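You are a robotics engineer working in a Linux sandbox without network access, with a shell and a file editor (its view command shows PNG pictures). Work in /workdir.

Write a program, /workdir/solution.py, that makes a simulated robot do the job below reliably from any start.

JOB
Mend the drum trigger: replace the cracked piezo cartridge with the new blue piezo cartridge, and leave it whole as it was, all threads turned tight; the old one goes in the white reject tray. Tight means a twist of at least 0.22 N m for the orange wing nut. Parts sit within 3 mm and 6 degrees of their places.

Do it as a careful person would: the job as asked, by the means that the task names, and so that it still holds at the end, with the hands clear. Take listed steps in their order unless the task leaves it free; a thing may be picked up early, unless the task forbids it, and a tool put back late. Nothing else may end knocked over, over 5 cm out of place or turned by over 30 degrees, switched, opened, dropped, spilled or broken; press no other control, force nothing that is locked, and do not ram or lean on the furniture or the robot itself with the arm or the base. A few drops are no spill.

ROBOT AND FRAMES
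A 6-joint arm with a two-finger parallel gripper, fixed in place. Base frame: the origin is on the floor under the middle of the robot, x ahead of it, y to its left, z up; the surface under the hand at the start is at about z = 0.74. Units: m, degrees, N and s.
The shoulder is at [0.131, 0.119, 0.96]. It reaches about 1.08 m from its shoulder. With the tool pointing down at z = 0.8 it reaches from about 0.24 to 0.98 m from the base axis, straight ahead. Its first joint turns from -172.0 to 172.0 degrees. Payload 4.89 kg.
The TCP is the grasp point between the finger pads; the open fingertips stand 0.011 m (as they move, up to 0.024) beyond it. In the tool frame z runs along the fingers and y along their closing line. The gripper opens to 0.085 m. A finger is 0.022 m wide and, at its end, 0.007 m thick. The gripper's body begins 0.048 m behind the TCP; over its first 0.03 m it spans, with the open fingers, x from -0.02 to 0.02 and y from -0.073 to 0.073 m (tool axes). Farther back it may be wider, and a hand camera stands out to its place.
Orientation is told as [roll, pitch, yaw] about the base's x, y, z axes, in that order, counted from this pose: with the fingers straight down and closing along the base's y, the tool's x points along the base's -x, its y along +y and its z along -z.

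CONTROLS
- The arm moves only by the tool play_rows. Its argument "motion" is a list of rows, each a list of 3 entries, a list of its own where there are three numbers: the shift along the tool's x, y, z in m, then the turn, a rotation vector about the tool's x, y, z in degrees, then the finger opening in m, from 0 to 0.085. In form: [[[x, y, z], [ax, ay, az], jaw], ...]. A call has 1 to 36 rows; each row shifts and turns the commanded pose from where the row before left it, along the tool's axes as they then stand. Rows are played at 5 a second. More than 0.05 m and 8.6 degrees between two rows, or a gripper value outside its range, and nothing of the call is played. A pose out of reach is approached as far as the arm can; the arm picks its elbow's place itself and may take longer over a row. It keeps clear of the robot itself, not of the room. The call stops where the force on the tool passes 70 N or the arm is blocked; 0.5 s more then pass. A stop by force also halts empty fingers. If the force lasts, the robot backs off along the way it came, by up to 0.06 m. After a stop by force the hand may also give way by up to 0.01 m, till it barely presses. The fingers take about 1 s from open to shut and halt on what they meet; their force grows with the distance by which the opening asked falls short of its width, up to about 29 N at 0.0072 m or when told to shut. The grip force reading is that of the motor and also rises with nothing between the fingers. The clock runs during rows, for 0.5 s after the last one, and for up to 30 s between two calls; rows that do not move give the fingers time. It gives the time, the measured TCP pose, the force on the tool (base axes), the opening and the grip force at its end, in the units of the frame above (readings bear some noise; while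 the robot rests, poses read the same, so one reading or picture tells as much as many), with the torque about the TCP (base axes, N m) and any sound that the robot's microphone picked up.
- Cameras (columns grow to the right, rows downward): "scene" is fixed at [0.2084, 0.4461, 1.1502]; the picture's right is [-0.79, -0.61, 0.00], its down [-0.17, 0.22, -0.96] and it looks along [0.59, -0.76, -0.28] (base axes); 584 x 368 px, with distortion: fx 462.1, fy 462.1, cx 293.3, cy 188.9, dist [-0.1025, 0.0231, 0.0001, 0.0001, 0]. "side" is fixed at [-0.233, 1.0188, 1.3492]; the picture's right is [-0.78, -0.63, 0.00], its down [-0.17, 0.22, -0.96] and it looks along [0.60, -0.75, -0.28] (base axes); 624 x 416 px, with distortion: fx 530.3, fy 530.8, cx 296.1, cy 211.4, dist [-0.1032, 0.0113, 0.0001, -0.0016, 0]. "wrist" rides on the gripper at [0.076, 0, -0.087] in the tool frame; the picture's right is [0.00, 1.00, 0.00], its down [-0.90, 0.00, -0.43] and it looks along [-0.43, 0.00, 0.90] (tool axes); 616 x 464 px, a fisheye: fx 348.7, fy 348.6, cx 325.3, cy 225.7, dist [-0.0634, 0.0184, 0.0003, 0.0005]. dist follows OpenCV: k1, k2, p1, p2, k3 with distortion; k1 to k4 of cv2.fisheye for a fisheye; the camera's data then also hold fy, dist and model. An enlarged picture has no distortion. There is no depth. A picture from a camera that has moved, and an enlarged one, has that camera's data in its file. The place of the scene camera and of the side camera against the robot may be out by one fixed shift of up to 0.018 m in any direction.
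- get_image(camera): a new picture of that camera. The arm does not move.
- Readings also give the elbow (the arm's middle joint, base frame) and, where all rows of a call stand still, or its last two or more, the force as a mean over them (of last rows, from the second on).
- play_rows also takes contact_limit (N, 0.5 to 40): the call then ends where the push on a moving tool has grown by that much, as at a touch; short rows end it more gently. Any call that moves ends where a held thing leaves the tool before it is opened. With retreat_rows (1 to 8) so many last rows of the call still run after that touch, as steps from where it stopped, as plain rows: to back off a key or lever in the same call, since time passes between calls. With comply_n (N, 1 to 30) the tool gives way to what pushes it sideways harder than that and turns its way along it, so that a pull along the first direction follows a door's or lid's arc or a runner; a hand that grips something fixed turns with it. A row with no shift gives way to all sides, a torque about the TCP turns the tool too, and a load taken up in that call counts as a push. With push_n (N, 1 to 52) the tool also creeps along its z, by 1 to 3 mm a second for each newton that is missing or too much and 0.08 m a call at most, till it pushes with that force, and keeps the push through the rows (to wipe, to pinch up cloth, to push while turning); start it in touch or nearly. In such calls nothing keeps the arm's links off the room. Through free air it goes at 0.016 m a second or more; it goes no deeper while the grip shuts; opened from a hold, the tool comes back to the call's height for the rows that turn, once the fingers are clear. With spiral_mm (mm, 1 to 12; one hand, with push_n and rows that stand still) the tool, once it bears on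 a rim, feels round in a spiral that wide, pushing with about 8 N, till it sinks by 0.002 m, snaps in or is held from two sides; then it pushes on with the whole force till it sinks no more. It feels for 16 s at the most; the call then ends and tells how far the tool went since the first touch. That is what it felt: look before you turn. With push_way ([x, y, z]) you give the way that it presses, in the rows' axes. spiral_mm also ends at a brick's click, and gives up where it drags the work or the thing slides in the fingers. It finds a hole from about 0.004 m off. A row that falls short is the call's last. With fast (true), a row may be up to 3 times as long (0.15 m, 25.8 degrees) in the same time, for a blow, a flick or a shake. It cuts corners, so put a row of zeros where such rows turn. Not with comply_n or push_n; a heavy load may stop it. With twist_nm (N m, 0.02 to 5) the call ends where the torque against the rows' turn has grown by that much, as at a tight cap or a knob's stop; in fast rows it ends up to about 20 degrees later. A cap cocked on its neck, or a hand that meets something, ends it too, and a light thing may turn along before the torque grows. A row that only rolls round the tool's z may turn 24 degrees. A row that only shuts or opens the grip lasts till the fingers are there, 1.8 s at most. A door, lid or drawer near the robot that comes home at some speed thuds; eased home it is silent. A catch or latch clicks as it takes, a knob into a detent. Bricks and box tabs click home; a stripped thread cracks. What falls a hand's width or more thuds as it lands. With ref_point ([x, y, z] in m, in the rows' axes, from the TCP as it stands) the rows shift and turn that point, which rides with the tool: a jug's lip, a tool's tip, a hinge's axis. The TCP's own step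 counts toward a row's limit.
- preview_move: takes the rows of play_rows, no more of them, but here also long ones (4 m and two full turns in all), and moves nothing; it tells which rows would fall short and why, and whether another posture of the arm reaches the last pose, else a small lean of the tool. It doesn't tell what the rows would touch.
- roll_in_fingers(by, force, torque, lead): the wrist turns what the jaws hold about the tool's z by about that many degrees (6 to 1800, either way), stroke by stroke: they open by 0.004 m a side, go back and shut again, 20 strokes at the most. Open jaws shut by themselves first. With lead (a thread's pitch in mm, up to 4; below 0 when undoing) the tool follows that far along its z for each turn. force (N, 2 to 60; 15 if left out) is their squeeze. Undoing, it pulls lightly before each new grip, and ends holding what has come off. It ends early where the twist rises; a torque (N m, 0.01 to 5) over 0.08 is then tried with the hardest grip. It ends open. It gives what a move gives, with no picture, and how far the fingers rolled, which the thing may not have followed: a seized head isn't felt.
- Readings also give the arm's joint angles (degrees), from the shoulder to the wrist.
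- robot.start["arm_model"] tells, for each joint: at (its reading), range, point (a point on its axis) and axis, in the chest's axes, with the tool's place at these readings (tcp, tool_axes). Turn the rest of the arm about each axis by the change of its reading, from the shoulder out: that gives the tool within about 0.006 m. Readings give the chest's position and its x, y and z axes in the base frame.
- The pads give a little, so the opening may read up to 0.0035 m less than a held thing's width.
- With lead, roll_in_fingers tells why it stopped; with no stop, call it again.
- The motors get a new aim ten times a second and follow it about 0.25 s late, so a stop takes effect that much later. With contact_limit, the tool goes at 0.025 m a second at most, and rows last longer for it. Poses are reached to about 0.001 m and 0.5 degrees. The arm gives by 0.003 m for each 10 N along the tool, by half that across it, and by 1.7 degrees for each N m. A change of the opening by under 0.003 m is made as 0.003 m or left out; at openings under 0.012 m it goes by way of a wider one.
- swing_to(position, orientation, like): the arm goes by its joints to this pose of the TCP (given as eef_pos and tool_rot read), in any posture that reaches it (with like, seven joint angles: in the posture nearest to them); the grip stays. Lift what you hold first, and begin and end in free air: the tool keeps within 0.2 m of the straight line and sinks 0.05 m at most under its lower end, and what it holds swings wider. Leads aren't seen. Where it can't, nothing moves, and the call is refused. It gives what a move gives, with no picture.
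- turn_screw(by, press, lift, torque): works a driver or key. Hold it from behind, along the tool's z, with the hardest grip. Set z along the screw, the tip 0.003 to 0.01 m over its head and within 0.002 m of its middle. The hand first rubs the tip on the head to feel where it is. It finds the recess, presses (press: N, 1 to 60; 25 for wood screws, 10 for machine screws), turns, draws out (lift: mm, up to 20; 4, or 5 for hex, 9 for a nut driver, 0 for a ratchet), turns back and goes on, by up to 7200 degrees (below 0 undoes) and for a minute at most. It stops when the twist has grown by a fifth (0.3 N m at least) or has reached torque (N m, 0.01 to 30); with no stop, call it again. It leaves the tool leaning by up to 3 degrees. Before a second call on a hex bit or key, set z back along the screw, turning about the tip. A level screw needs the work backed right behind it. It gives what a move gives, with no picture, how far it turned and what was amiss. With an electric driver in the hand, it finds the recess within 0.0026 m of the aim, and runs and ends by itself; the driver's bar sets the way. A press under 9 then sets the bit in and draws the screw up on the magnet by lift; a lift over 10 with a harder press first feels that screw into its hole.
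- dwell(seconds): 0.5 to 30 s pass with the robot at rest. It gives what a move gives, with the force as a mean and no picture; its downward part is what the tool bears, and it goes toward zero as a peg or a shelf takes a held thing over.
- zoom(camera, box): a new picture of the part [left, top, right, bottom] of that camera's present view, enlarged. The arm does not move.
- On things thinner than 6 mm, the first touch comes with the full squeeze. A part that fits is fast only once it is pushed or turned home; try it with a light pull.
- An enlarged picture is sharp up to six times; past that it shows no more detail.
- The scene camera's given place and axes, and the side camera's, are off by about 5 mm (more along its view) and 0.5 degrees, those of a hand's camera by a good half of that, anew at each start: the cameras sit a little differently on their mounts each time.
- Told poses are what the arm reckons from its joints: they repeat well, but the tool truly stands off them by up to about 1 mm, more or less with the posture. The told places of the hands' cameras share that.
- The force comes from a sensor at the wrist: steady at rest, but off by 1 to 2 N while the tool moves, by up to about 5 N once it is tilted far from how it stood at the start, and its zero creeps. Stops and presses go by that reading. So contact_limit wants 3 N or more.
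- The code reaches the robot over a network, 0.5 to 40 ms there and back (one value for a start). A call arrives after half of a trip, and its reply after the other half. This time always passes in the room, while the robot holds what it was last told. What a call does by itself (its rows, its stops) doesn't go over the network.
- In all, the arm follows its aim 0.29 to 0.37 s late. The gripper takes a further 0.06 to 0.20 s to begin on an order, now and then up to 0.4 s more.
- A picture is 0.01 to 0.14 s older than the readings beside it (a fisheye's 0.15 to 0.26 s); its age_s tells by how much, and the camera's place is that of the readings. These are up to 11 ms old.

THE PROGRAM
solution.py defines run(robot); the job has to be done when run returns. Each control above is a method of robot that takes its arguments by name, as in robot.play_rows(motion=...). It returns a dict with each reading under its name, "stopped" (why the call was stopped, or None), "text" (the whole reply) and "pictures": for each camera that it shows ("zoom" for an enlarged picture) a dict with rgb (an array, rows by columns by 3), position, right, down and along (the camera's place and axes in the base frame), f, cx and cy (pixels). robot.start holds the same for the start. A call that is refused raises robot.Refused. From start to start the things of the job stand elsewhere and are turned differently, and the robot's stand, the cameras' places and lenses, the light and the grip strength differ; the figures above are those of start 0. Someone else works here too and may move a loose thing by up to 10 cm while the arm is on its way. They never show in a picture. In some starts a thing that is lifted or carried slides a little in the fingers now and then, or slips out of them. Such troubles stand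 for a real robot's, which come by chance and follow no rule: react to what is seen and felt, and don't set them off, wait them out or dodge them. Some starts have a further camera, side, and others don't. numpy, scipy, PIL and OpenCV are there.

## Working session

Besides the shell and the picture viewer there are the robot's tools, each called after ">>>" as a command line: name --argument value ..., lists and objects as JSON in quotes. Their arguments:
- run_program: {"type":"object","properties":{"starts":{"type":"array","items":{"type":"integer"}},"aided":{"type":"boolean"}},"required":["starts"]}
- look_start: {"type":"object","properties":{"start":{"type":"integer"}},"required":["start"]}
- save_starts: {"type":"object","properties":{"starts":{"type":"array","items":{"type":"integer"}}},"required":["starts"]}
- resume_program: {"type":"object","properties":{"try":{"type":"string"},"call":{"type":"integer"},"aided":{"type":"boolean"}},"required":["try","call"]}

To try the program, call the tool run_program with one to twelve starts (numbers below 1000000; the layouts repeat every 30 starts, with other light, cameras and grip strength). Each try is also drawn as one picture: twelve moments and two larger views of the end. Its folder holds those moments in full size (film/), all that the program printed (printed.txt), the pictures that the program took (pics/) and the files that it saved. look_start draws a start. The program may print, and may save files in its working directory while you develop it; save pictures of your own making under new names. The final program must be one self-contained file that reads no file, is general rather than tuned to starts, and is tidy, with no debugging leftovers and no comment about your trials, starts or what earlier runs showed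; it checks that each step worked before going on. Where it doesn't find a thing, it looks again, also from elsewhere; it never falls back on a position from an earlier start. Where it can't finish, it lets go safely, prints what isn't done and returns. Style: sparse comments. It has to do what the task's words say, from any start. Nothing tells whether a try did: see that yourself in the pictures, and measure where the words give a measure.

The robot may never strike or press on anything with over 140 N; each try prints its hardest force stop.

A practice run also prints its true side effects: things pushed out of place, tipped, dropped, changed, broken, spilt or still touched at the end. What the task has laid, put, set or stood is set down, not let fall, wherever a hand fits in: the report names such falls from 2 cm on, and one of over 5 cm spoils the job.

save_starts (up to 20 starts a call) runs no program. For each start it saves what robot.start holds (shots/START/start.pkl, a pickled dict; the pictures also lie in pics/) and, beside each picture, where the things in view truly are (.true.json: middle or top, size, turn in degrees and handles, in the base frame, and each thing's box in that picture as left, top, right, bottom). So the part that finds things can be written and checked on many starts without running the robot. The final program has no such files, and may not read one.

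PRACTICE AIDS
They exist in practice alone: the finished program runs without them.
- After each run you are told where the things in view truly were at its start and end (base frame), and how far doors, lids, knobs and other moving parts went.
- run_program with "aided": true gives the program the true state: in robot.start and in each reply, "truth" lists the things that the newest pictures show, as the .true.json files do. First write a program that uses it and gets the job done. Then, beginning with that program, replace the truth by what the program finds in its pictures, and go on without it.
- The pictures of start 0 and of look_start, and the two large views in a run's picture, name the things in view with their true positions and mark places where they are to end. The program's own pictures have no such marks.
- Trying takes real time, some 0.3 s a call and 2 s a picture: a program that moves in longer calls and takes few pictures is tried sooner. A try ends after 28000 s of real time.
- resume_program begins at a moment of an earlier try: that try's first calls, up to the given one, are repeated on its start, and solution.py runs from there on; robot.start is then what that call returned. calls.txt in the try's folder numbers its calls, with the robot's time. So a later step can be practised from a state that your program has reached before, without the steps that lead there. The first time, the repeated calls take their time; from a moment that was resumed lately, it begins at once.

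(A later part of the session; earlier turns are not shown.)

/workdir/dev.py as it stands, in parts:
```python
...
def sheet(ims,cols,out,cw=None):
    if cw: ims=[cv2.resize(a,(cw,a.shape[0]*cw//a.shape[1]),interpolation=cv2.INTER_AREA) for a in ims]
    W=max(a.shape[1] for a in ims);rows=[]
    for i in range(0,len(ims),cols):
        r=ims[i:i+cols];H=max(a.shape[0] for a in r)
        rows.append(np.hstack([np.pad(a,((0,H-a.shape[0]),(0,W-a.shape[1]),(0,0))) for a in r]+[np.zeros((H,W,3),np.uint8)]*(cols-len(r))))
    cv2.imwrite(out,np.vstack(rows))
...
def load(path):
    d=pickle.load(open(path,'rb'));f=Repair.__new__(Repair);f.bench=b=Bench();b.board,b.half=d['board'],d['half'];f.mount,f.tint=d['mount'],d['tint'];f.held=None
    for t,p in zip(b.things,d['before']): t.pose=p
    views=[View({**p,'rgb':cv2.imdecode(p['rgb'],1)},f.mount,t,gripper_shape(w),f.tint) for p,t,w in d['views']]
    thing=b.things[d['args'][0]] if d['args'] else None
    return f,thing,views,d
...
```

```bash
cd /workdir && ls runs | tail -20; ls runs/017_start1026 | grep -v '^v' ; ls runs/017_start1026/film; sed -n 1,70p runs/017_start1026/log.txt | cut -c1-260
```

```text
014_start3
014_start4
014_start8
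015_start0
016_start0
016_start1021
016_start1025
016_start1026
016_start1027
016_start12
016_start18
016_start8
017_start0
017_start1021
017_start1025
017_start1026
017_start1027
017_start12
017_start18
017_start8
calls.txt
film
film.png
log.txt
pics
printed.txt
solution.py
00_0s.png
01_55s.png
02_138s.png
03_218s.png
04_421s.png
05_654s.png
06_901s.png
07_1109s.png
08_1524s.png
09_1879s.png
10_2438s.png
11_2600s.png
    3|   4  > find_board =  [686.5 -42.0 749.0] t0.0 y0.0 [0.15  0.346] [0.97 1.   1.03]
   12|   8     stop {'contact_limit': 3.5} stopped in row 14: the force on the tool at [625.5 129.3 772.8] 0.0 goal [625.5 129.5 742.9] F [0.8, -0.5, -0.4] Tz 0.02 w 0.0
   14|   9  > feel_board =  [686.5 -42.0 748.9] t0.0 y0.0 [0.15  0.346] [0.97 1.   1.03]
   14|   9  search base
   28|  18   > inspect base [692 -39 757] 0.50 = True #1 sup 0.13 0.95 0.94 0.93 [715.5 -39.0 748.9] t0.0 y90.6
   28|  18  > search base = True
   41|  27  > calibrate =  #2 [715.0 -39.3 748.9] t0.0 y90.5 [-0.05  0.26  0.13 -2.16 -1.28 -3.37]
   46|  30  > find_board =  [683.5 -39.0 748.9] t0.0 y90.0 [0.349 0.15 ] [0.97 1.   1.03]
   46|  30  take_stock
   48|  31   search tray 
   58|  38    > inspect tray [ 749 -270  757] 0.50 = True #3 sup 0.68 0.98 0.97 0.98 [744.8 -264.3 759.9] t0.0 y90.0
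   58|  38   > search tray  = True
   58|  38   search new 
   67|  45    > inspect new [ 637 -228  757] 0.50 = True #4 sup 1.00 0.95 0.98 0.99 [641.0 -236.4 757.4] t0.0 y19.0
   67|  45   > search new  = True
   71|  47   > confirm base = True #5 sup 0.77 1.0 [714.9 -39.4 748.9] t0.0 y90.5
   71|  48   > confirm pad = True #6 sup 1.00 0.85 [714.8 -39.5 808.9] t0.0 y90.5
   71|  48  remove second
   71|  48   close_on second grasp(yaw91 lean0 w16.0 o36 sq1)
   79|  52    > confirm second = True #7 sup 1.00 0.96 [715.3 -110.7 824.9] t0.0 y90.5
   84|  54    > confirm second = True #8 sup 0.97 0.95 [715.5 -110.5 824.9] t0.0 y90.4
   85|  55   turn_off second
  209| 141    > confirm second = True #9 sup 0.97 0.96 [715.4 -110.1 831.9] t0.0 y92.8
  210| 142      stop {'contact_limit': 3} stopped in row 2: the force on the tool  at [ 715.9 -111.7  851.2] 92.2 goal [ 715.5 -110.5  852.4] F [0.2, -4.0, -1.4] Tz 0.0 w 0.016
  218| 148    > confirm second = True #10 sup 0.99 0.97 [715.9 -108.2 832.0] t0.0 y-88.9
  220| 149      stop {'contact_limit': 3} stopped in row 2: the force on the tool  at [ 715.7 -112.7  850.4] 92.8 goal [ 715.4 -110.   852.5] F [-0.4, -1.4, -0.4] Tz 0.03 w 0.016
  228| 155    > confirm second = True #11 sup 0.96 0.97 [715.3 -109.5 832.0] t0.0 y61.2
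  229| 156      stop {'contact_limit': 3} stopped in row 2: the force on the tool  at [ 715.  -109.7  848.3] 89.2 goal [ 715.9 -108.2  852.5] F [-2.9, -1.9, 0.3] Tz -0.62 w 0.0167
  238| 163    > confirm second = False #12 sup 0.25 [715.3 -109.5 832.0] t0.0 y-118.9
  239| 164      stop {'contact_limit': 3} stopped in row 2: the force on the tool  at [ 717.9 -111.7  850.3] 62.9 goal [ 715.3 -109.5  852.5] F [-0.5, -2.0, 0.4] Tz 0.01 w 0.0156
  248| 170    > confirm second = True #13 sup 0.80 0.94 [717.6 -109.9 832.0] t0.0 y47.5
  250| 171      stop {'contact_limit': 3} stopped in row 2: the force on the tool  at [ 717.  -111.2  851.3] 60.7 goal [ 715.3 -109.5  852.5] F [3.3, -4.2, -0.9] Tz -0.01 w 0.0156
  259| 177    > confirm second = True #14 sup 0.90 0.96 [717.7 -110.2 832.0] t0.0 y-135.5
  260| 178      stop {'contact_limit': 3} stopped in row 2: the force on the tool  at [ 717.2 -110.2  851.7] 47.8 goal [ 717.5 -109.9  852.5] F [3.4, -4.7, -0.8] Tz 0.0 w 0.016
  269| 184    > confirm second = True #15 sup 0.98 0.96 [717.8 -109.7 832.0] t0.0 y44.2
  271| 186      stop {'contact_limit': 3} stopped in row 2: the force on the tool  at [ 717.1 -110.3  851. ] 44.2 goal [ 717.7 -110.3  852.5] F [2.0, -3.1, -0.8] Tz 0.02 w 0.016
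  279| 192    > confirm second = True #16 sup 0.96 0.96 [718.6 -108.5 832.0] t0.0 y-124.6
  280| 194      stop {'contact_limit': 3} stopped in row 2: the force on the tool  at [ 717.1 -110.5  851.2] 44.7 goal [ 717.7 -109.7  852.5] F [2.3, -6.2, -1.0] Tz 0.01 w 0.0156
  290| 200    > confirm second = False #17 sup 0.35 [718.6 -108.5 832.0] t0.0 y55.4
  291| 202      stop {'contact_limit': 3} stopped in row 2: the force on the tool  at [ 718.  -109.7  850.7] 55.4 goal [ 718.7 -108.5  852.5] F [-1.1, -2.1, -0.9] Tz 0.03 w 0.0156
  300| 207      stop {} stopped in row 8: the held thing left th at [ 718.  -111.4  849.1] 55.6 goal [ 718.6 -108.6  848.5] F [-0.4, -1.8, -0.4] Tz 0.0 w 0.0
  300| 207    > confirm second = False #18 sup 0.28 [718.6 -108.5 832.0] t0.0 y-124.3
  301| 208   set_down [604.6 -181.7 775.0] t179.2 y-89.5
  301| 208    STAGED DROP second row 1 of 5 [718.0 -111.3 860.3] t179.3 y-124.4
  303| 209   !! set_down Slipped('staged')
  303| 209  !! remove Slipped('staged')
  303| 209  free_hand staged
  307| 211  take_stock
  312| 213   search base
  324| 220    > inspect base [772 -55 757] 0.50 = True #19 sup 0.19 1.0 1.0 1.0 [793.5 -64.2 748.9] t0.0 y27.5
  324| 220   > search base = True
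  324| 220   search tray 
  335| 225    > inspect tray [545 263 757] 0.50 = False #20 sup 0.01 None
  348| 232    > inspect tray [ 745 -264  760] 0.20 = False #21 sup 0.00 None
  386| 251    > inspect tray [866 -47 757] 0.30 = False #22 sup 0.02 None
  399| 257    > inspect tray [ 457 -399  757] 0.30 = False #23 sup 0.02 None
  412| 264    > inspect tray [866 -48 757] 0.30 = False #24 sup 0.03 None
  424| 270    > inspect tray [ 457 -402  757] 0.30 = False #25 sup 0.10 None
  436| 276    > inspect tray [ 837 -120  757] 0.30 = False #26 sup 0.17 None
  449| 282    > inspect tray [459 153 757] 0.30 = False #27 sup 0.01 None
  459| 288    > inspect tray [457 -23 757] 0.30 = False #28 sup 0.00 None
  468| 294    > inspect tray [458  79 757] 0.30 = False #29 sup 0.03 None
  480| 300    > inspect tray [ 459 -272  757] 0.30 = False #30 sup 0.00 None
  488| 305    > inspect tray [ 456 -275  757] 0.30 = False #31 sup 0.00 None
  498| 311    > inspect tray [ 458 -148  757] 0.30 = False #32 sup 0.00 None
  498| 311   > search tray  = False
  498| 311   search new 
  508| 318    > inspect new [ 696 -294  757] 0.50 = True #33 sup 0.99 0.97 0.98 0.99 [701.1 -302.6 757.4] t0.0 y3.3
  508| 318   > search new  = True
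  508| 318   search second 
```

```bash
cd /workdir && cat rp.py dev.py; python3 rp.py runs/017_start1026 9 10 11 12 13 14 15 16 17 18; grep -n "" runs/017_start1026/calls.txt | sed -n 118,150p | cut -c1-220
```

```text
import sys
exec(open('/workdir/dev.py').read())
# rp.py run n n n ... : replays saved looks and draws them
ims=[]
for a in sys.argv[1:]:
    if not a.isdigit(): run_dir=a;continue
    ims+=replay(f'runs/{run_dir}/v{int(a):03d}.pkl')
sheet(ims,6 if len(ims)>4 else len(ims),'v/m.png',320 if len(ims)>4 else 460)
import glob,pickle,time
exec(''.join(open(f).read() for f in sorted(glob.glob('/workdir/src/[a-z]_*.py'))))
np.set_printoptions(precision=2,suppress=True,linewidth=160)
def draw(view,items,others=(),reach=0.5e-3,scale=1):
    im=cv2.resize(view.lens['rgb'][...,::-1].copy(),None,fx=scale,fy=scale,interpolation=cv2.INTER_CUBIC)
    for i,(sh,fr) in enumerate(items):
        p,t,n=visible_edges(view,sh,fr,list(others)+items[:i]+items[i+1:]);o=edge_offsets(view,p,t,n,reach)
        for uv,oo in zip(view.project(p),o):
            cv2.circle(im,tuple(int(c) for c in ((uv+.5)*scale-.5)*16),16,(0,255,0) if abs(oo)<.2e-3 else (255,0,0) if abs(oo)<.4e-3 else (255,0,255),-1,cv2.LINE_AA,4)
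    return im
def sheet(ims,cols,out,cw=None):
    if cw: ims=[cv2.resize(a,(cw,a.shape[0]*cw//a.shape[1]),interpolation=cv2.INTER_AREA) for a in ims]
    W=max(a.shape[1] for a in ims);rows=[]
    for i in range(0,len(ims),cols):
        r=ims[i:i+cols];H=max(a.shape[0] for a in r)
        rows.append(np.hstack([np.pad(a,((0,H-a.shape[0]),(0,W-a.shape[1]),(0,0))) for a in r]+[np.zeros((H,W,3),np.uint8)]*(cols-len(r))))
    cv2.imwrite(out,np.vstack(rows))
def ps(f): return '%s tilt %.1f yaw %.1f'%((f[:3,3]*1000).round(1),tilt_of(f),heading(f[:3,0]))
class FakeArm: pass
def load(path):
    d=pickle.load(open(path,'rb'));f=Repair.__new__(Repair);f.bench=b=Bench();b.board,b.half=d['board'],d['half'];f.mount,f.tint=d['mount'],d['tint'];f.held=None
    for t,p in zip(b.things,d['before']): t.pose=p
    views=[View({**p,'rgb':cv2.imdecode(p['rgb'],1)},f.mount,t,gripper_shape(w),f.tint) for p,t,w in d['views']]
    thing=b.things[d['args'][0]] if d['args'] else None
    return f,thing,views,d
def votepic(f,view,thing):
    v=f.bench.votes(view,thing);im=view.lens['rgb'][...,::-1].astype(np.float32)*.6
    im[...,1]+=100*v.clip(0);im[...,2]+=60*(-v).clip(0);return im.clip(0,255).astype(np.uint8)
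def replay(path,show=True):
    f,thing,views,d=load(path);t=time.time();ims=[]
    if d['name']=='inspect':
        thing.pose=None;r=f.recognise(thing,views,d['args'][1],(d['args'][2:] or [.5])[0])
    elif d['name']=='confirm':
        f.zoom=lambda *a:views[0];r=f.confirm(thing)
    else: r=None;thing=thing or f.bench.base
    p=thing.pose if thing.pose is not None else LAST[-1].pose if LAST else None
    sup=max(LAST,key=lambda q:q.tally) if LAST else None
    print(path,d['name'],thing.name,r,'was',d['result'],ps(p) if p is not None else None,'sup %.2f tally %d'%sup[1:] if sup else '',PUR,'%.1fs'%(time.time()-t));del LAST[:],PUR[:]
    if show:
        for v in views: ims.append(draw(v,[(thing.shape,p)] if p is not None else [],f.bench.placed(thing)))
        for v in views: ims.append(votepic(f,v,thing))
    return ims
LAST=[];PUR=[];_fe=fit_edges;_pu=Bench.purity
def fit_edges(*a,**k):
    r=_fe(*a,**k);LAST.append(r);return r
def _p(s,v,t):
    r=_pu(s,v,t);PUR.append(round(float(r),2));return r
Bench.purity=_p
118:118 195.7 s play_rows
119:119 197.3 s play_rows
120:120 199.6 s play_rows
121:121 201.5 s play_rows
122:122 202.3 s play_rows
123:123 204.6 s play_rows
124:124 206.3 s play_rows
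125:125 208.6 s play_rows
126:126 208.6 s zoom
127:127 210.1 s play_rows
128:128 211.3 s play_rows
129:129 212.2 s play_rows
130:130 214.5 s play_rows
131:131 215.9 s play_rows
132:132 218.2 s play_rows
133:133 218.2 s zoom
134:134 219.5 s play_rows
135:135 220.8 s play_rows
136:136 221.7 s play_rows
137:137 224.2 s play_rows
138:138 225.6 s play_rows
139:139 227.9 s play_rows
140:140 227.9 s zoom
141:141 229.1 s play_rows
142:142 230.5 s play_rows
143:143 231.4 s play_rows
144:144 234.1 s play_rows
145:145 235.7 s play_rows
146:146 238.0 s play_rows
147:147 238.0 s zoom
148:148 239.3 s play_rows
149:149 240.8 s play_rows
150:150 241.6 s play_rowsTraceback (most recent call last):
  File "/workdir/rp.py", line 7, in <module>
    ims+=replay(f'runs/{run_dir}/v{int(a):03d}.pkl')
         ~~~~~~^^^^^^^^^^^^^^^^^^^^^^^^^^^^^^^^^^^^^
  File "<string>", line 30, in replay
  File "<string>", line 21, in load
FileNotFoundError: [Errno 2] No such file or directory: 'runs/runs/017_start1026/v009.pkl'
```

```bash
cd /workdir && cat > /tmp/raw.py <<'E'
import sys,pickle,cv2,numpy as np
exec(open('/workdir/dev.py').read())
ims=[]
for a in sys.argv[1:]:
    if not a.isdigit(): run_dir=a;continue
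    d=pickle.load(open(f'/workdir/runs/{run_dir}/v{int(a):03d}.pkl','rb'))
    for p,t,w in d['views']:
        im=cv2.imdecode(p['rgb'],1)[...,::-1].copy()
        cv2.putText(im,a,(10,40),0,1.2,(255,255,255),2);ims.append(im)
sheet(ims,min(5,len(ims)),'/workdir/v/m.png',330)
E
cp /tmp/raw.py raw.py; python3 raw.py 017_start1026 8 9 10 11 12 13 14 15 17 18
```

```text
(no output)
```

View /workdir/v/m.png

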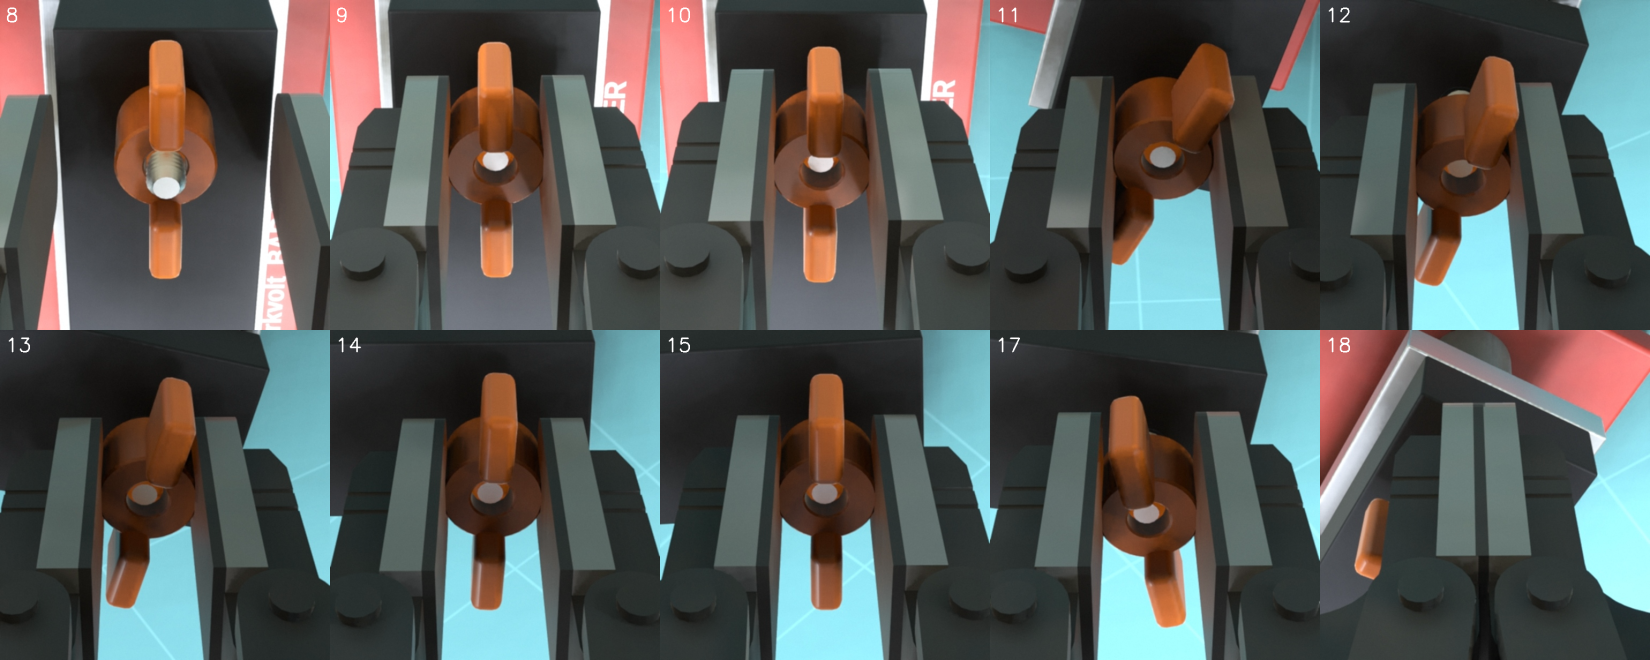

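```bash
cd /workdir && for r in runs/014_start* runs/015* runs/017*; do echo "== $r"; awk '/turn_off/{on=1} /set_down/{on=0} on' $r/log.txt | cut -c1-200 | sed -e "s/stopped in row//; s/the force on the tool//; s/{'contact_limit': 3}//" | head -14; done | head -150
```

```text
== runs/014_start0
   92|  81   turn_off second
  212| 184    > confirm second = True #9 sup 0.96 0.97 [764.6 -161.6 831.7] t0.0 y93.5
  243| 209   turn_off first
  360| 322    > confirm first = True #15 sup 0.95 0.95 [764.8 -16.8 831.5] t0.0 y85.9
== runs/014_start1
   87|  77   turn_off second
  209| 189    > confirm second = True #9 sup 0.95 0.94 [615.8 -110.5 831.7] t0.0 y90.3
  247| 218   turn_off first
  366| 328    > confirm first = True #15 sup 0.92 0.95 [615.8 33.4 831.9] t0.0 y90.9
== runs/014_start2
   88|  78   turn_off second
  210| 192    > confirm second = True #9 sup 1.00 0.96 [764.7 -61.1 832.2] t0.0 y93.1
  246| 224   turn_off first
  366| 340    > confirm first = True #15 sup 1.00 0.95 [764.9 82.8 832.1] t0.0 y91.9
== runs/014_start3
   89|  77   turn_off second
  205| 179    > confirm second = True #9 sup 0.92 0.95 [715.7 -162.8 831.5] t0.0 y91.4
  236| 204   turn_off first
  354| 314    > confirm first = True #15 sup 0.95 0.95 [714.7 -18.0 831.5] t0.0 y93.4
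== runs/014_start4
   78|  73   turn_off second
  199| 182    > confirm second = True #9 sup 0.98 0.98 [766.2 -10.5 832.1] t0.0 y94.5
  200| 184      stop   2:   at [766.6 -11.8 850.4] 93.3 goal [766.  -11.2 852.6] F [-0.6, -1.2, -1.1] Tz 0.01 w 0.0161
  208| 193    > confirm second = True #10 sup 0.99 0.98 [766.0 -10.7 832.2] t0.0 y-83.8
  210| 195      stop   2:   at [766.  -13.1 850.5] 94.5 goal [766.1 -10.5 852.7] F [-0.4, 0.0, -0.6] Tz 0.0 w 0.0161
  218| 205    > confirm second = True #11 sup 0.95 0.96 [766.0 -10.8 832.2] t0.0 y109.5
  253| 235   turn_off first
  372| 342    > confirm first = True #17 sup 0.95 0.94 [765.5 133.1 832.2] t0.0 y93.7
== runs/014_start8
== runs/015_start0
 5295|5372   turn_off second
 5408|5471    > confirm second = True #311 sup 0.91 0.96 [634.4 50.3 831.7] t0.0 y126.8
 5505|5535   turn_off first
 5521|5551   !! turn_off Setback('the fingers did not close on its hub')
 5521|5551  !! remove Setback('the fingers did not close on its hub')
 5521|5551  free_hand
 5524|5552  take_stock
 5530|5557   search base
 5542|5565    > inspect base [612 -18 749] 0.20 = False #320 None
 5564|5578   > search base = False
 5564|5578  !! take_stock Setback('the trigger is not in sight')
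 5564|5578  free_hand
 5567|5580  take_stock
 5571|5582   search base
== runs/017_start0
   89|  60   turn_off second
  207| 140    > confirm second = True #9 sup 0.90 0.97 [765.3 -161.4 831.7] t0.0 y91.5
  242| 161   turn_off first
  361| 231    > confirm first = True #15 sup 0.98 0.97 [764.5 -17.0 831.6] t0.0 y93.6
  362| 232      stop   2:   at [764.1 -17.1 850.9] 92.9 goal [764.5 -17.  852.1] F [-0.3, -1.0, 0.0] Tz 0.0 w 0.016
  370| 237    > confirm first = True #16 sup 0.96 0.97 [764.7 -17.2 831.6] t0.0 y-80.8
== runs/017_start1021
   84|  56   turn_off second
  202| 133    > confirm second = True #9 sup 0.89 0.97 [615.2 -112.2 832.1] t0.0 y91.7
  239| 153   turn_off first
  357| 220    > confirm first = True #15 sup 0.98 0.97 [613.7 32.5 832.2] t0.0 y92.1
== runs/017_start1025
   87|  55   turn_off second
  200| 135    > confirm second = True #9 sup 1.00 0.97 [766.6 -160.0 832.2] t0.0 y91.2
  241| 161   turn_off first
  353| 228    > confirm first = True #15 sup 1.00 0.97 [766.0 -16.2 832.4] t0.0 y86.7
== runs/017_start1026
   85|  55   turn_off second
  209| 141    > confirm second = True #9 sup 0.97 0.96 [715.4 -110.1 831.9] t0.0 y92.8
  210| 142      stop   2:   at [ 715.9 -111.7  851.2] 92.2 goal [ 715.5 -110.5  852.4] F [0.2, -4.0, -1.4] Tz 0.0 w 0.016
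  218| 148    > confirm second = True #10 sup 0.99 0.97 [715.9 -108.2 832.0] t0.0 y-88.9
  220| 149      stop   2:   at [ 715.7 -112.7  850.4] 92.8 goal [ 715.4 -110.   852.5] F [-0.4, -1.4, -0.4] Tz 0.03 w 0.016
  228| 155    > confirm second = True #11 sup 0.96 0.97 [715.3 -109.5 832.0] t0.0 y61.2
  229| 156      stop   2:   at [ 715.  -109.7  848.3] 89.2 goal [ 715.9 -108.2  852.5] F [-2.9, -1.9, 0.3] Tz -0.62 w 0.0167
  238| 163    > confirm second = False #12 sup 0.25 [715.3 -109.5 832.0] t0.0 y-118.9
  239| 164      stop   2:   at [ 717.9 -111.7  850.3] 62.9 goal [ 715.3 -109.5  852.5] F [-0.5, -2.0, 0.4] Tz 0.01 w 0.0156
  248| 170    > confirm second = True #13 sup 0.80 0.94 [717.6 -109.9 832.0] t0.0 y47.5
  250| 171      stop   2:   at [ 717.  -111.2  851.3] 60.7 goal [ 715.3 -109.5  852.5] F [3.3, -4.2, -0.9] Tz -0.01 w 0.0156
  259| 177    > confirm second = True #14 sup 0.90 0.96 [717.7 -110.2 832.0] t0.0 y-135.5
  260| 178      stop   2:   at [ 717.2 -110.2  851.7] 47.8 goal [ 717.5 -109.9  852.5] F [3.4, -4.7, -0.8] Tz 0.0 w 0.016
  269| 184    > confirm second = True #15 sup 0.98 0.96 [717.8 -109.7 832.0] t0.0 y44.2
== runs/017_start1027
   93|  59   turn_off second
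  213| 142    > confirm second = True #9 sup 0.91 0.97 [716.1 -160.8 832.7] t0.0 y91.5
  215| 143      stop   2:   at [ 716.2 -161.8  851.1] 93.1 goal [ 715.9 -161.   853.1] F [-0.8, -0.9, -0.3] Tz 0.03 w 0.0161
  223| 148    > confirm second = True #10 sup 1.00 0.98 [716.3 -160.7 832.7] t0.0 y-87.1
  225| 150      stop   2:   at [ 716.1 -163.7  851.2] 91.3 goal [ 716.  -160.8  853.3] F [-0.5, 0.1, -0.7] Tz 0.01 w 0.0161
  233| 155    > confirm second = True #11 sup 0.94 0.96 [716.0 -160.6 832.7] t0.0 y105.7
  281| 182   turn_off second
  298| 192    > confirm second = True #17 sup 0.91 0.97 [715.8 -160.5 832.7] t0.0 y90.5
  331| 209   turn_off first
  450| 277    > confirm first = True #23 sup 0.91 0.97 [715.9 -17.4 832.6] t0.0 y91.0
== runs/017_start12
   83|  54   turn_off second
  196| 132    > confirm second = True #9 sup 0.95 0.95 [816.0 -112.8 831.9] t0.0 y92.2
  225| 151   turn_off first
  339| 228    > confirm first = True #15 sup 0.88 0.95 [814.6 31.1 831.9] t0.0 y93.2
== runs/017_start18
   88|  55   turn_off second
  209| 137    > confirm second = True #9 sup 0.96 0.97 [715.4 -111.6 831.6] t0.0 y91.5
  250| 156   turn_off first
  371| 228    > confirm first = True #15 sup 0.96 0.94 [714.2 32.4 831.6] t0.0 y88.4
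== runs/017_start8
   96|  65   turn_off second
  209| 144    > confirm second = True #10 sup 0.87 0.98 [815.4 -163.0 831.7] t0.0 y92.8
  243| 162   turn_off first
  356| 236    > confirm first = True #16 sup 0.97 0.96 [815.1 -19.0 831.9] t0.0 y97.3
```

View /workdir/runs/017_start1026/film.png

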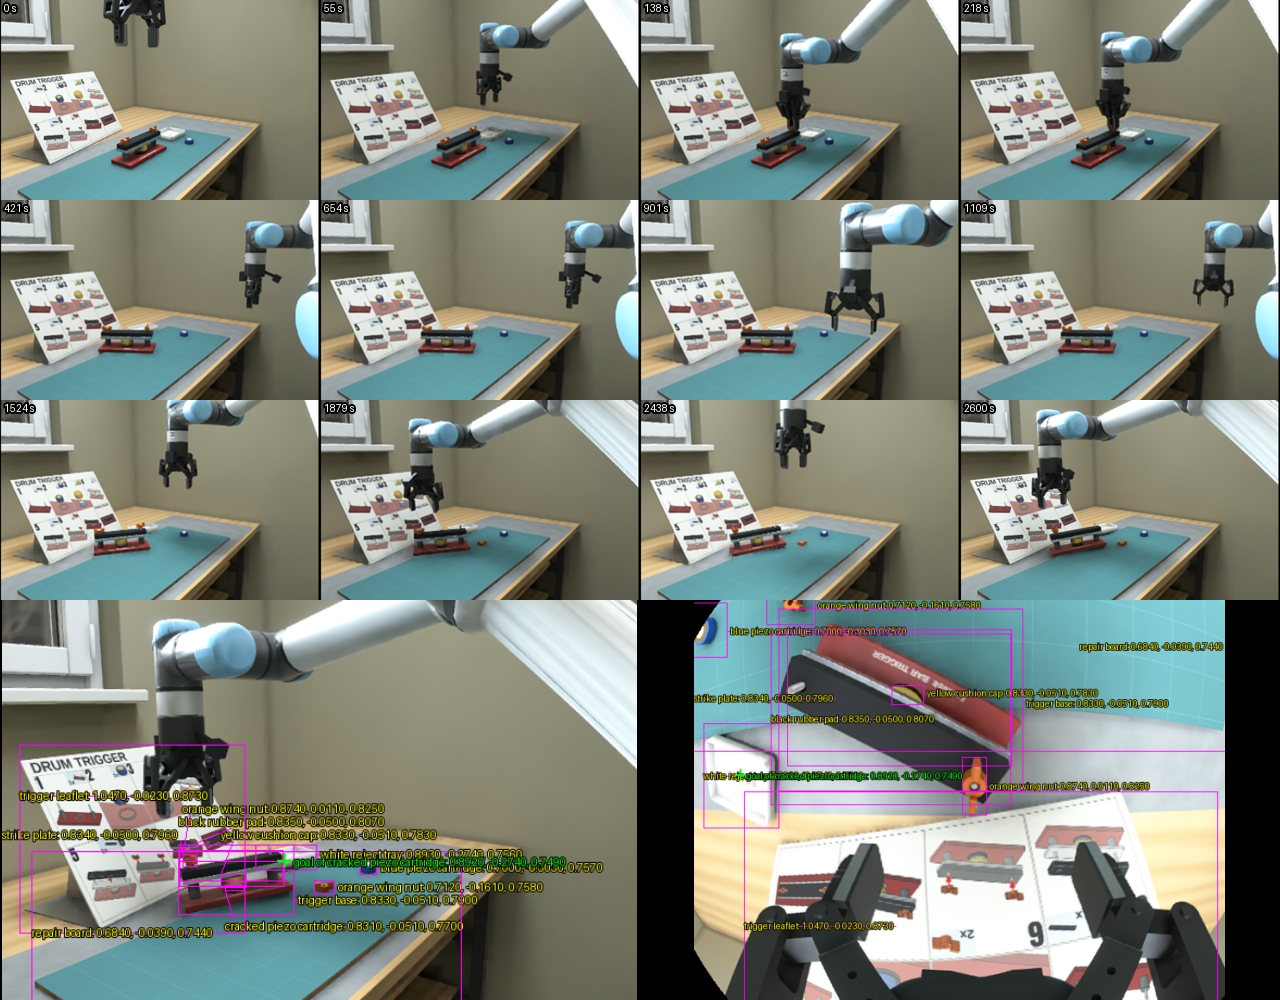

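```bash
cd /workdir && grep -n -v "confirm\|twist" runs/017_start1025/log.txt | cut -c1-210 | sed -n 8,75p
```

```text
8:   44|  28  > find_board =  [734.5 -88.5 749.3] t0.0 y90.0 [0.351 0.15 ] [0.92 1.   1.06]
9:   44|  28  take_stock
10:   45|  29   search tray 
11:   55|  35    > inspect tray [ 799 -320  757] 0.50 = True #3 sup 0.64 0.98 0.97 0.98 [796.1 -314.3 760.3] t0.0 y89.8
12:   55|  35   > search tray  = True
13:   55|  35   search new 
14:   64|  42    > inspect new [ 584 -273  757] 0.50 = True #4 sup 1.00 1.0 1.0 1.0 [580.5 -274.0 756.8] t33.2 y101.1
15:   64|  42   > search new  = True
18:   69|  45  remove second
19:   69|  46   close_on second grasp(yaw90 lean0 w16.0 o36 sq1)
22:   87|  55   turn_off second
24:  201| 137   set_down [714.0 -240.0 774.7] t179.6 y-90.1
25:  202| 138    STAGED DROP second row 5 of 12 [731.5 -213.6 836.5] t179.7 y-89.1
26:  204| 139   !! set_down Slipped('staged')
27:  204| 139  !! remove Slipped('staged')
28:  204| 139  free_hand staged
29:  209| 142  take_stock
30:  215| 145   search second 
31:  225| 152    > inspect second [ 732 -210  757] 0.50 = True #10 sup 1.00 0.96 0.98 0.97 [732.7 -210.7 758.3] t0.0 y88.8
32:  225| 152   > search second  = True
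35:  228| 154  remove first
36:  228| 154   close_on first grasp(yaw90 lean0 w16.0 o36 sq1)
39:  241| 161   turn_off first
41:  354| 228   set_down [764.0 60.7 774.5] t179.7 y-89.5
42:  360| 232      stop {'contact_limit': 4} stopped in row 6: the force on the tool  at [763.9  60.9 775.2] 90.7 goal [764.   60.7 769.5] F [0.3, -0.2, -0.1] Tz 0.01 w 0.016
44:  364| 234  take_stock
47:  373| 238  remove pad
48:  373| 238   close_on pad grasp(yaw90 lean0 w36.0 o56 sq1)
52:  392| 247   > take pad =  offset [0.6 -0.7 16.7] t179.7 y179.8
53:  392| 247   set_down [673.9 -87.9 773.1] t179.8 y-89.6
54:  400| 252      stop {'contact_limit': 4} stopped in row 6: the force on the tool  at [673.4 -87.3 773. ] 90.1 goal [673.9 -87.9 768.1] F [-0.6, 0.4, -0.7] Tz 0.04 w 0.0347
56:  404| 254  take_stock
59:  413| 259  remove plate
60:  413| 259   close_on plate grasp(yaw90 lean0 w44.0 o64 sq1)
64:  422| 265   > take plate =  offset [0.0 -1.0 18.8] t179.8 y-179.9
65:  422| 265   set_down [693.6 131.5 772.3] t179.8 y-89.5
66:  432| 271      stop {'contact_limit': 4} stopped in row 6: the force on the tool  at [693.6 131.2 771.8] 90.4 goal [693.6 131.5 767.3] F [0.7, -0.5, -2.3] Tz 0.0 w 0.044
68:  436| 273  take_stock
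71:  444| 277  remove cap
72:  444| 277   close_on cap grasp(yaw90 lean0 w44.4 o64 sq1)
76:  454| 283   > take cap =  offset [-0.2 -0.5 17.0] t179.8 y-178.9
77:  454| 283   set_down [674.0 -238.6 775.3] t179.7 y-89.5
78:  461| 287      stop {'contact_limit': 4} stopped in row 6: the force on the tool  at [ 674.7 -238.2  775.6] 90.5 goal [ 674.  -238.6  770.3] F [0.2, 0.0, -0.6] Tz 0.0 w 0.044
80:  465| 289  take_stock
83:  474| 294  remove cracked
84:  474| 295   close_on cracked grasp(yaw90 lean0 w34.0 o54 sq1)
88:  488| 302   > take cracked =  offset [0.3 -0.4 20.7] t179.8 y179.5
90:  495| 307   set_down [795.7 -314.0 782.5] t180.0 y-90.2
91:  498| 309      stop {'contact_limit': 4} stopped in row 6: the force on the tool  at [ 796.  -314.1  782.5] 89.9 goal [ 795.7 -314.   777.5] F [-0.5, 0.4, 0.3] Tz -0.01 w 0.0339
93:  502| 311  take_stock
95:  511| 315  install new
96:  511| 315   close_on new grasp(yaw-0 lean33 w34.0 o54 sq1)
100:  528| 323   > take new =  offset [-0.2 -0.0 20.1] t179.9 y76.9
101:  528| 323   seat new
103:  535| 329    > check_grip =  #47 sup 0.84 [766.9 -88.7 786.8] t0.1 y-166.6 offset [-0.2 -0.5 20.5] t179.9 y76.9
104:  539| 331      stop {'contact_limit': 4} stopped in row 4: the force on the tool  at [766.5 -88.5 796. ] 90.3 goal [766.3 -88.5 789.4] F [0.4, 0.2, -0.9] Tz 0.0 w 0.0333
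105:  556| 348      stop {'push_n': 6, 'spiral_mm': 3}  at [765.7 -89.3 794.1] 92.0 goal [766.5 -88.5 796. ] F [0.4, -0.2, 3.7] Tz 0.0 w 0.0333 the tool went since the first touch: [-0.0008, -0.0005, -0.0001]
107:  560| 351  take_stock
110:  570| 357  install cap
111:  570| 357   close_on cap grasp(yaw90 lean1 w44.4 o64 sq1)
115:  585| 366   > take cap =  offset [-0.0 -0.4 13.3] t179.9 y-178.8
116:  585| 366   seat cap
118:  590| 371    > check_grip =  #55 sup 0.97 [765.4 -88.8 799.3] t0.1 y89.3 offset [-0.0 -0.4 12.7] t179.9 y-178.8
119:  595| 375      stop {'contact_limit': 4} stopped in row 4: the force on the tool  at [765.5 -89.7 800. ] 90.5 goal [765.5 -90.3 794. ] F [0.3, -0.2, 0.0] Tz 0.0 w 0.044
120:  610| 390      stop {'push_n': 6, 'spiral_mm': 3} stopped in row 3: it sank and bears agai at [763.9 -90.4 797.2] 91.7 goal [765.5 -89.7 800. ] F [1.0, 0.7, 0.2] Tz -0.02 w 0.044 the tool went since the fi
122:  614| 393  take_stock
125:  622| 399  install plate
126:  622| 399   close_on plate grasp(yaw90 lean0 w44.0 o64 sq1)
```

```bash
cd /workdir && sed -n '126,215p' runs/017_start1025/log.txt | cut -c1-200 | grep -v "confirm.*True"; echo; grep -n "STAGED\|inspect plate\|!!" runs/017_start1027/log.txt | cut -c1-170 | head -30
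```

```text
  622| 399   close_on plate grasp(yaw90 lean0 w44.0 o64 sq1)
  630| 403    > confirm plate = False #59 sup 0.01 [694.1 131.6 753.5] t0.1 y90.4
  630| 403   !! close_on Setback('the strike plate is not where it was')
  630| 403  !! install Setback('the strike plate is not where it was')
  630| 403  free_hand the strike plate is not where it was
  633| 404  take_stock
  638| 407   search plate 
  647| 414    > inspect plate [625 145 757] 0.50 = True #60 sup 0.79 0.99 0.95 0.99 [628.0 140.2 753.3] t0.0 y90.1
  647| 414   > search plate  = True
  651| 418  install plate
  651| 418   close_on plate grasp(yaw90 lean0 w44.0 o64 sq1)
  667| 428   > take plate =  offset [0.1 -0.4 18.4] t179.8 y-180.0
  667| 428   seat plate
  668| 429    STAGED DROP plate row 16 of 19 [695.1 -89.8 851.6] t179.9 y-89.6
  673| 431   !! seat Slipped('staged')
  673| 431  !! install Slipped('staged')
  673| 431  free_hand staged
  678| 434  take_stock
  683| 438   search plate 
  693| 445    > inspect plate [704 -69 757] 0.50 = True #66 sup 0.62 1.0 0.99 1.0 [691.2 -75.5 767.1] t0.0 y90.7
  693| 445   > search plate  = True
  695| 448  install plate
  695| 448   close_on plate grasp(yaw91 lean0 w44.0 o64 sq1)
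  705| 456   > take plate =  offset [0.0 -0.5 19.8] t179.8 y180.0
  705| 456   seat plate
  711| 462    > check_grip =  #73 sup 0.83 [765.7 -90.3 849.7] t0.3 y90.2 offset [-0.0 -0.5 19.1] t179.8 y-179.8
  718| 467      stop {'contact_limit': 4} stopped in row 11: the force on the tool at [765.5 -90.4 839.3] 90.8 goal [765.5 -89.5 814.5] F [0.6, -0.8, -1.7] Tz 0.01 w 0.044
  722| 471      stop {'push_n': 6, 'spiral_mm': 3} stopped in row 3: it sank and bears agai at [764.4 -90.6 817.9] 90.2 goal [765.5 -90.4 839.3] F [-0.2, -1.2, -0.2] Tz 0.02 w 0.044 the tool went sinc
  726| 474  take_stock
  735| 480  install pad
  735| 480   close_on pad grasp(yaw90 lean0 w36.0 o56 sq1)
  739| 482    > confirm pad = False #77 sup 0.40 [674.3 -86.8 756.5] t0.1 y90.2
  739| 482   !! close_on Setback('the rubber pad is not where it was')
  739| 482  !! install Setback('the rubber pad is not where it was')
  739| 482  free_hand the rubber pad is not where it was
  742| 483  take_stock
  747| 486   search pad 
  756| 493    > inspect pad [674 -89 757] 0.50 = True #78 sup 0.62 0.95 0.88 0.94 [674.2 -87.2 756.3] t0.0 y90.2
  756| 493   > search pad  = True
  759| 496  install pad
  759| 496   close_on pad grasp(yaw90 lean0 w36.0 o56 sq1)
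  774| 504   > take pad =  offset [0.4 -0.5 17.5] t179.9 y-179.9
  774| 504   seat pad
  777| 508    STAGED DROP pad row 1 of 8 [718.5 -89.0 850.1] t179.9 y-89.5
  779| 509   !! seat Slipped('staged')
  779| 509  !! install Slipped('staged')
  779| 509  free_hand staged
  784| 511  take_stock
  789| 515   search pad 
  799| 521    > inspect pad [706 -88 757] 0.50 = True #85 sup 0.75 0.97 0.9 0.96 [705.5 -87.2 756.3] t0.0 y90.5
  799| 521   > search pad  = True
  801| 524  install pad
  801| 524   make_room pad
  801| 527   !! make_room Setback('the fingers find no room round it')
  801| 527  !! install Setback('the fingers find no room round it')
  801| 527  free_hand the fingers find no room round it
  807| 528  take_stock
  814| 533  install pad
  814| 534   make_room pad
  814| 536   !! make_room Setback('the fingers find no room round it')
  814| 536  !! install Setback('the fingers find no room round it')
  814| 536  free_hand the fingers find no room round it
  820| 538  take_stock
  827| 543  install pad

29:  234| 156    STAGED DROP second row 0 of 5 [716.3 -160.7 856.8] t180.0 y-87.1
30:  236| 157   !! set_down Slipped('staged')
31:  236| 157  !! remove Slipped('staged')
71:  485| 297    STAGED DROP pad row 6 of 11 [715.9 -88.7 854.7] t179.9 y-89.9
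72:  487| 299   !! set_down Slipped('staged')
73:  487| 299  !! remove Slipped('staged')
101:  567| 350    STAGED DROP plate row 8 of 13 [716.6 -88.8 853.1] t179.9 y-89.8
102:  570| 352   !! set_down Slipped('staged')
103:  570| 352  !! remove Slipped('staged')
107:  591| 365    > inspect plate [736 -90 758] 0.50 = True #43 sup 0.91 0.99 0.98 1.0 [716.4 -88.5 798.5] t0.0 y90.1
143:  687| 429    STAGED DROP cracked row 3 of 6 [745.5 -314.8 795.1] t180.0 y-90.3
144:  689| 430   !! set_down Slipped('staged')
145:  689| 430  !! remove Slipped('staged')
202:  867| 542    STAGED DROP pad row 4 of 9 [640.0 -89.4 837.1] t179.8 y-89.9
203:  869| 544   !! seat Slipped('staged')
204:  869| 544  !! install Slipped('staged')
234:  953| 594    STAGED DROP plate row 3 of 9 [681.0 -89.3 868.9] t179.7 y-90.1
235:  955| 595   !! seat Slipped('staged')
236:  955| 595  !! install Slipped('staged')
240:  976| 606    > inspect plate [680 -88 758] 0.50 = True #105 sup 0.86 1.0 0.99 1.0 [671.9 -88.5 768.1] t0.0 y88.7
265: 1038| 641   !! seat Slipped('it slipped out of the fingers')
266: 1038| 641  !! install Slipped('it slipped out of the fingers')
270: 1059| 653    > inspect plate [668 -91 758] 0.50 = False #118 sup 0.24 None
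271: 1070| 659    > inspect plate [549 212 758] 0.50 = False #119 sup 0.05 None
272: 1081| 665    > inspect plate [696 -88 850] 0.20 = False #120 sup 0.28 None
273: 1095| 673    > inspect plate [668 -90 758] 0.50 = False #121 sup 0.24 None
274: 1106| 679    > inspect plate [549 213 758] 0.50 = False #122 sup 0.03 None
275: 1126| 689    > inspect plate [ 668 -157  758] 0.50 = False #123 sup 0.20 None
276: 1136| 694    > inspect plate [740  -5 758] 0.50 = False #124 sup 0.39 None
277: 1158| 706    > inspect plate [669 -21 758] 0.50 = False #125 sup 0.36 None
```

```bash
cd /workdir && sed -n '240,269p' runs/017_start1027/log.txt | cut -c1-200; python3 rp.py 017_start1027 105 118
```

```text
  976| 606    > inspect plate [680 -88 758] 0.50 = True #105 sup 0.86 1.0 0.99 1.0 [671.9 -88.5 768.1] t0.0 y88.7
  976| 606   > search plate  = True
  979| 607   > confirm base = True #106 sup 0.68 1.0 [716.3 -88.7 749.7] t0.1 y90.0
  979| 608   > confirm cap = True #107 sup 1.00 0.99 [717.2 -88.6 784.7] t0.0 y89.8
  979| 608  remove plate
  979| 608   close_on plate grasp(yaw89 lean0 w44.0 o50 sq1)
  982| 610    > confirm plate = True #108 sup 0.87 0.98 [671.9 -88.6 768.1] t0.0 y88.6
  987| 612    > confirm plate = True #109 sup 0.98 0.98 [672.1 -88.8 768.1] t0.0 y88.6
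  992| 615    > confirm plate = True #110 sup 0.96 0.97 [672.3 -88.6 768.1] t0.0 y88.5
  992| 615   > take plate =  offset [-29.9 -0.1 19.3] t179.7 y179.7
  992| 615   set_down [644.9 100.0 773.0] t179.8 y-90.0
 1001| 621      stop {'contact_limit': 4} stopped in row 6: the force on the tool  at [645.   99.8 773.5] 89.7 goal [644.9 100.  768. ] F [-1.3, 0.7, -1.8] Tz 0.04 w 0.0441
 1006| 623    > confirm plate = True #111 sup 0.65 0.98 [645.2 129.8 753.8] t0.1 y89.9
 1006| 623  take_stock
 1014| 628   > confirm base = True #112 sup 0.84 1.0 [716.2 -89.0 749.7] t0.1 y90.1
 1014| 628   > confirm cap = True #113 sup 1.00 1.0 [717.3 -89.7 784.7] t0.0 y89.4
 1014| 628  install plate
 1014| 628   close_on plate grasp(yaw90 lean0 w44.0 o64 sq1)
 1022| 631    > confirm plate = True #114 sup 0.95 0.98 [645.2 129.9 753.8] t0.1 y89.9
 1026| 633    > confirm plate = True #115 sup 0.90 0.98 [645.3 129.6 753.8] t0.1 y89.9
 1031| 636    > confirm plate = True #116 sup 0.90 0.99 [644.9 129.7 753.8] t0.1 y89.9
 1031| 636   > take plate =  offset [-0.5 0.1 18.4] t179.8 y179.9
 1031| 636   seat plate
 1037| 640    > confirm base = True #117 sup 0.78 1.0 [716.7 -89.1 749.7] t0.1 y90.0
 1038| 641      stop {} stopped in row 6: the held thing left th at [695.8 -88.6 868.7] 89.8 goal [716.8 -89.5 868.1] F [-1.5, 0.4, -0.8] Tz 0.02 w 0.0133
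 1038| 641   !! seat Slipped('it slipped out of the fingers')
 1038| 641  !! install Slipped('it slipped out of the fingers')
 1038| 641  free_hand it slipped out of the fingers
 1043| 643  take_stock
 1049| 646   search plate 
runs/017_start1027/v105.pkl inspect strike plate True was True [671.9 -88.5 768.1] tilt 0.0 yaw 88.7 sup 0.86 tally 474 [1.0, 0.99, 1.0] 0.7s
runs/017_start1027/v118.pkl inspect strike plate False was False [651.3 -89.2 760.3] tilt 177.9 yaw -90.1 sup 0.24 tally -142 [] 0.6s
```

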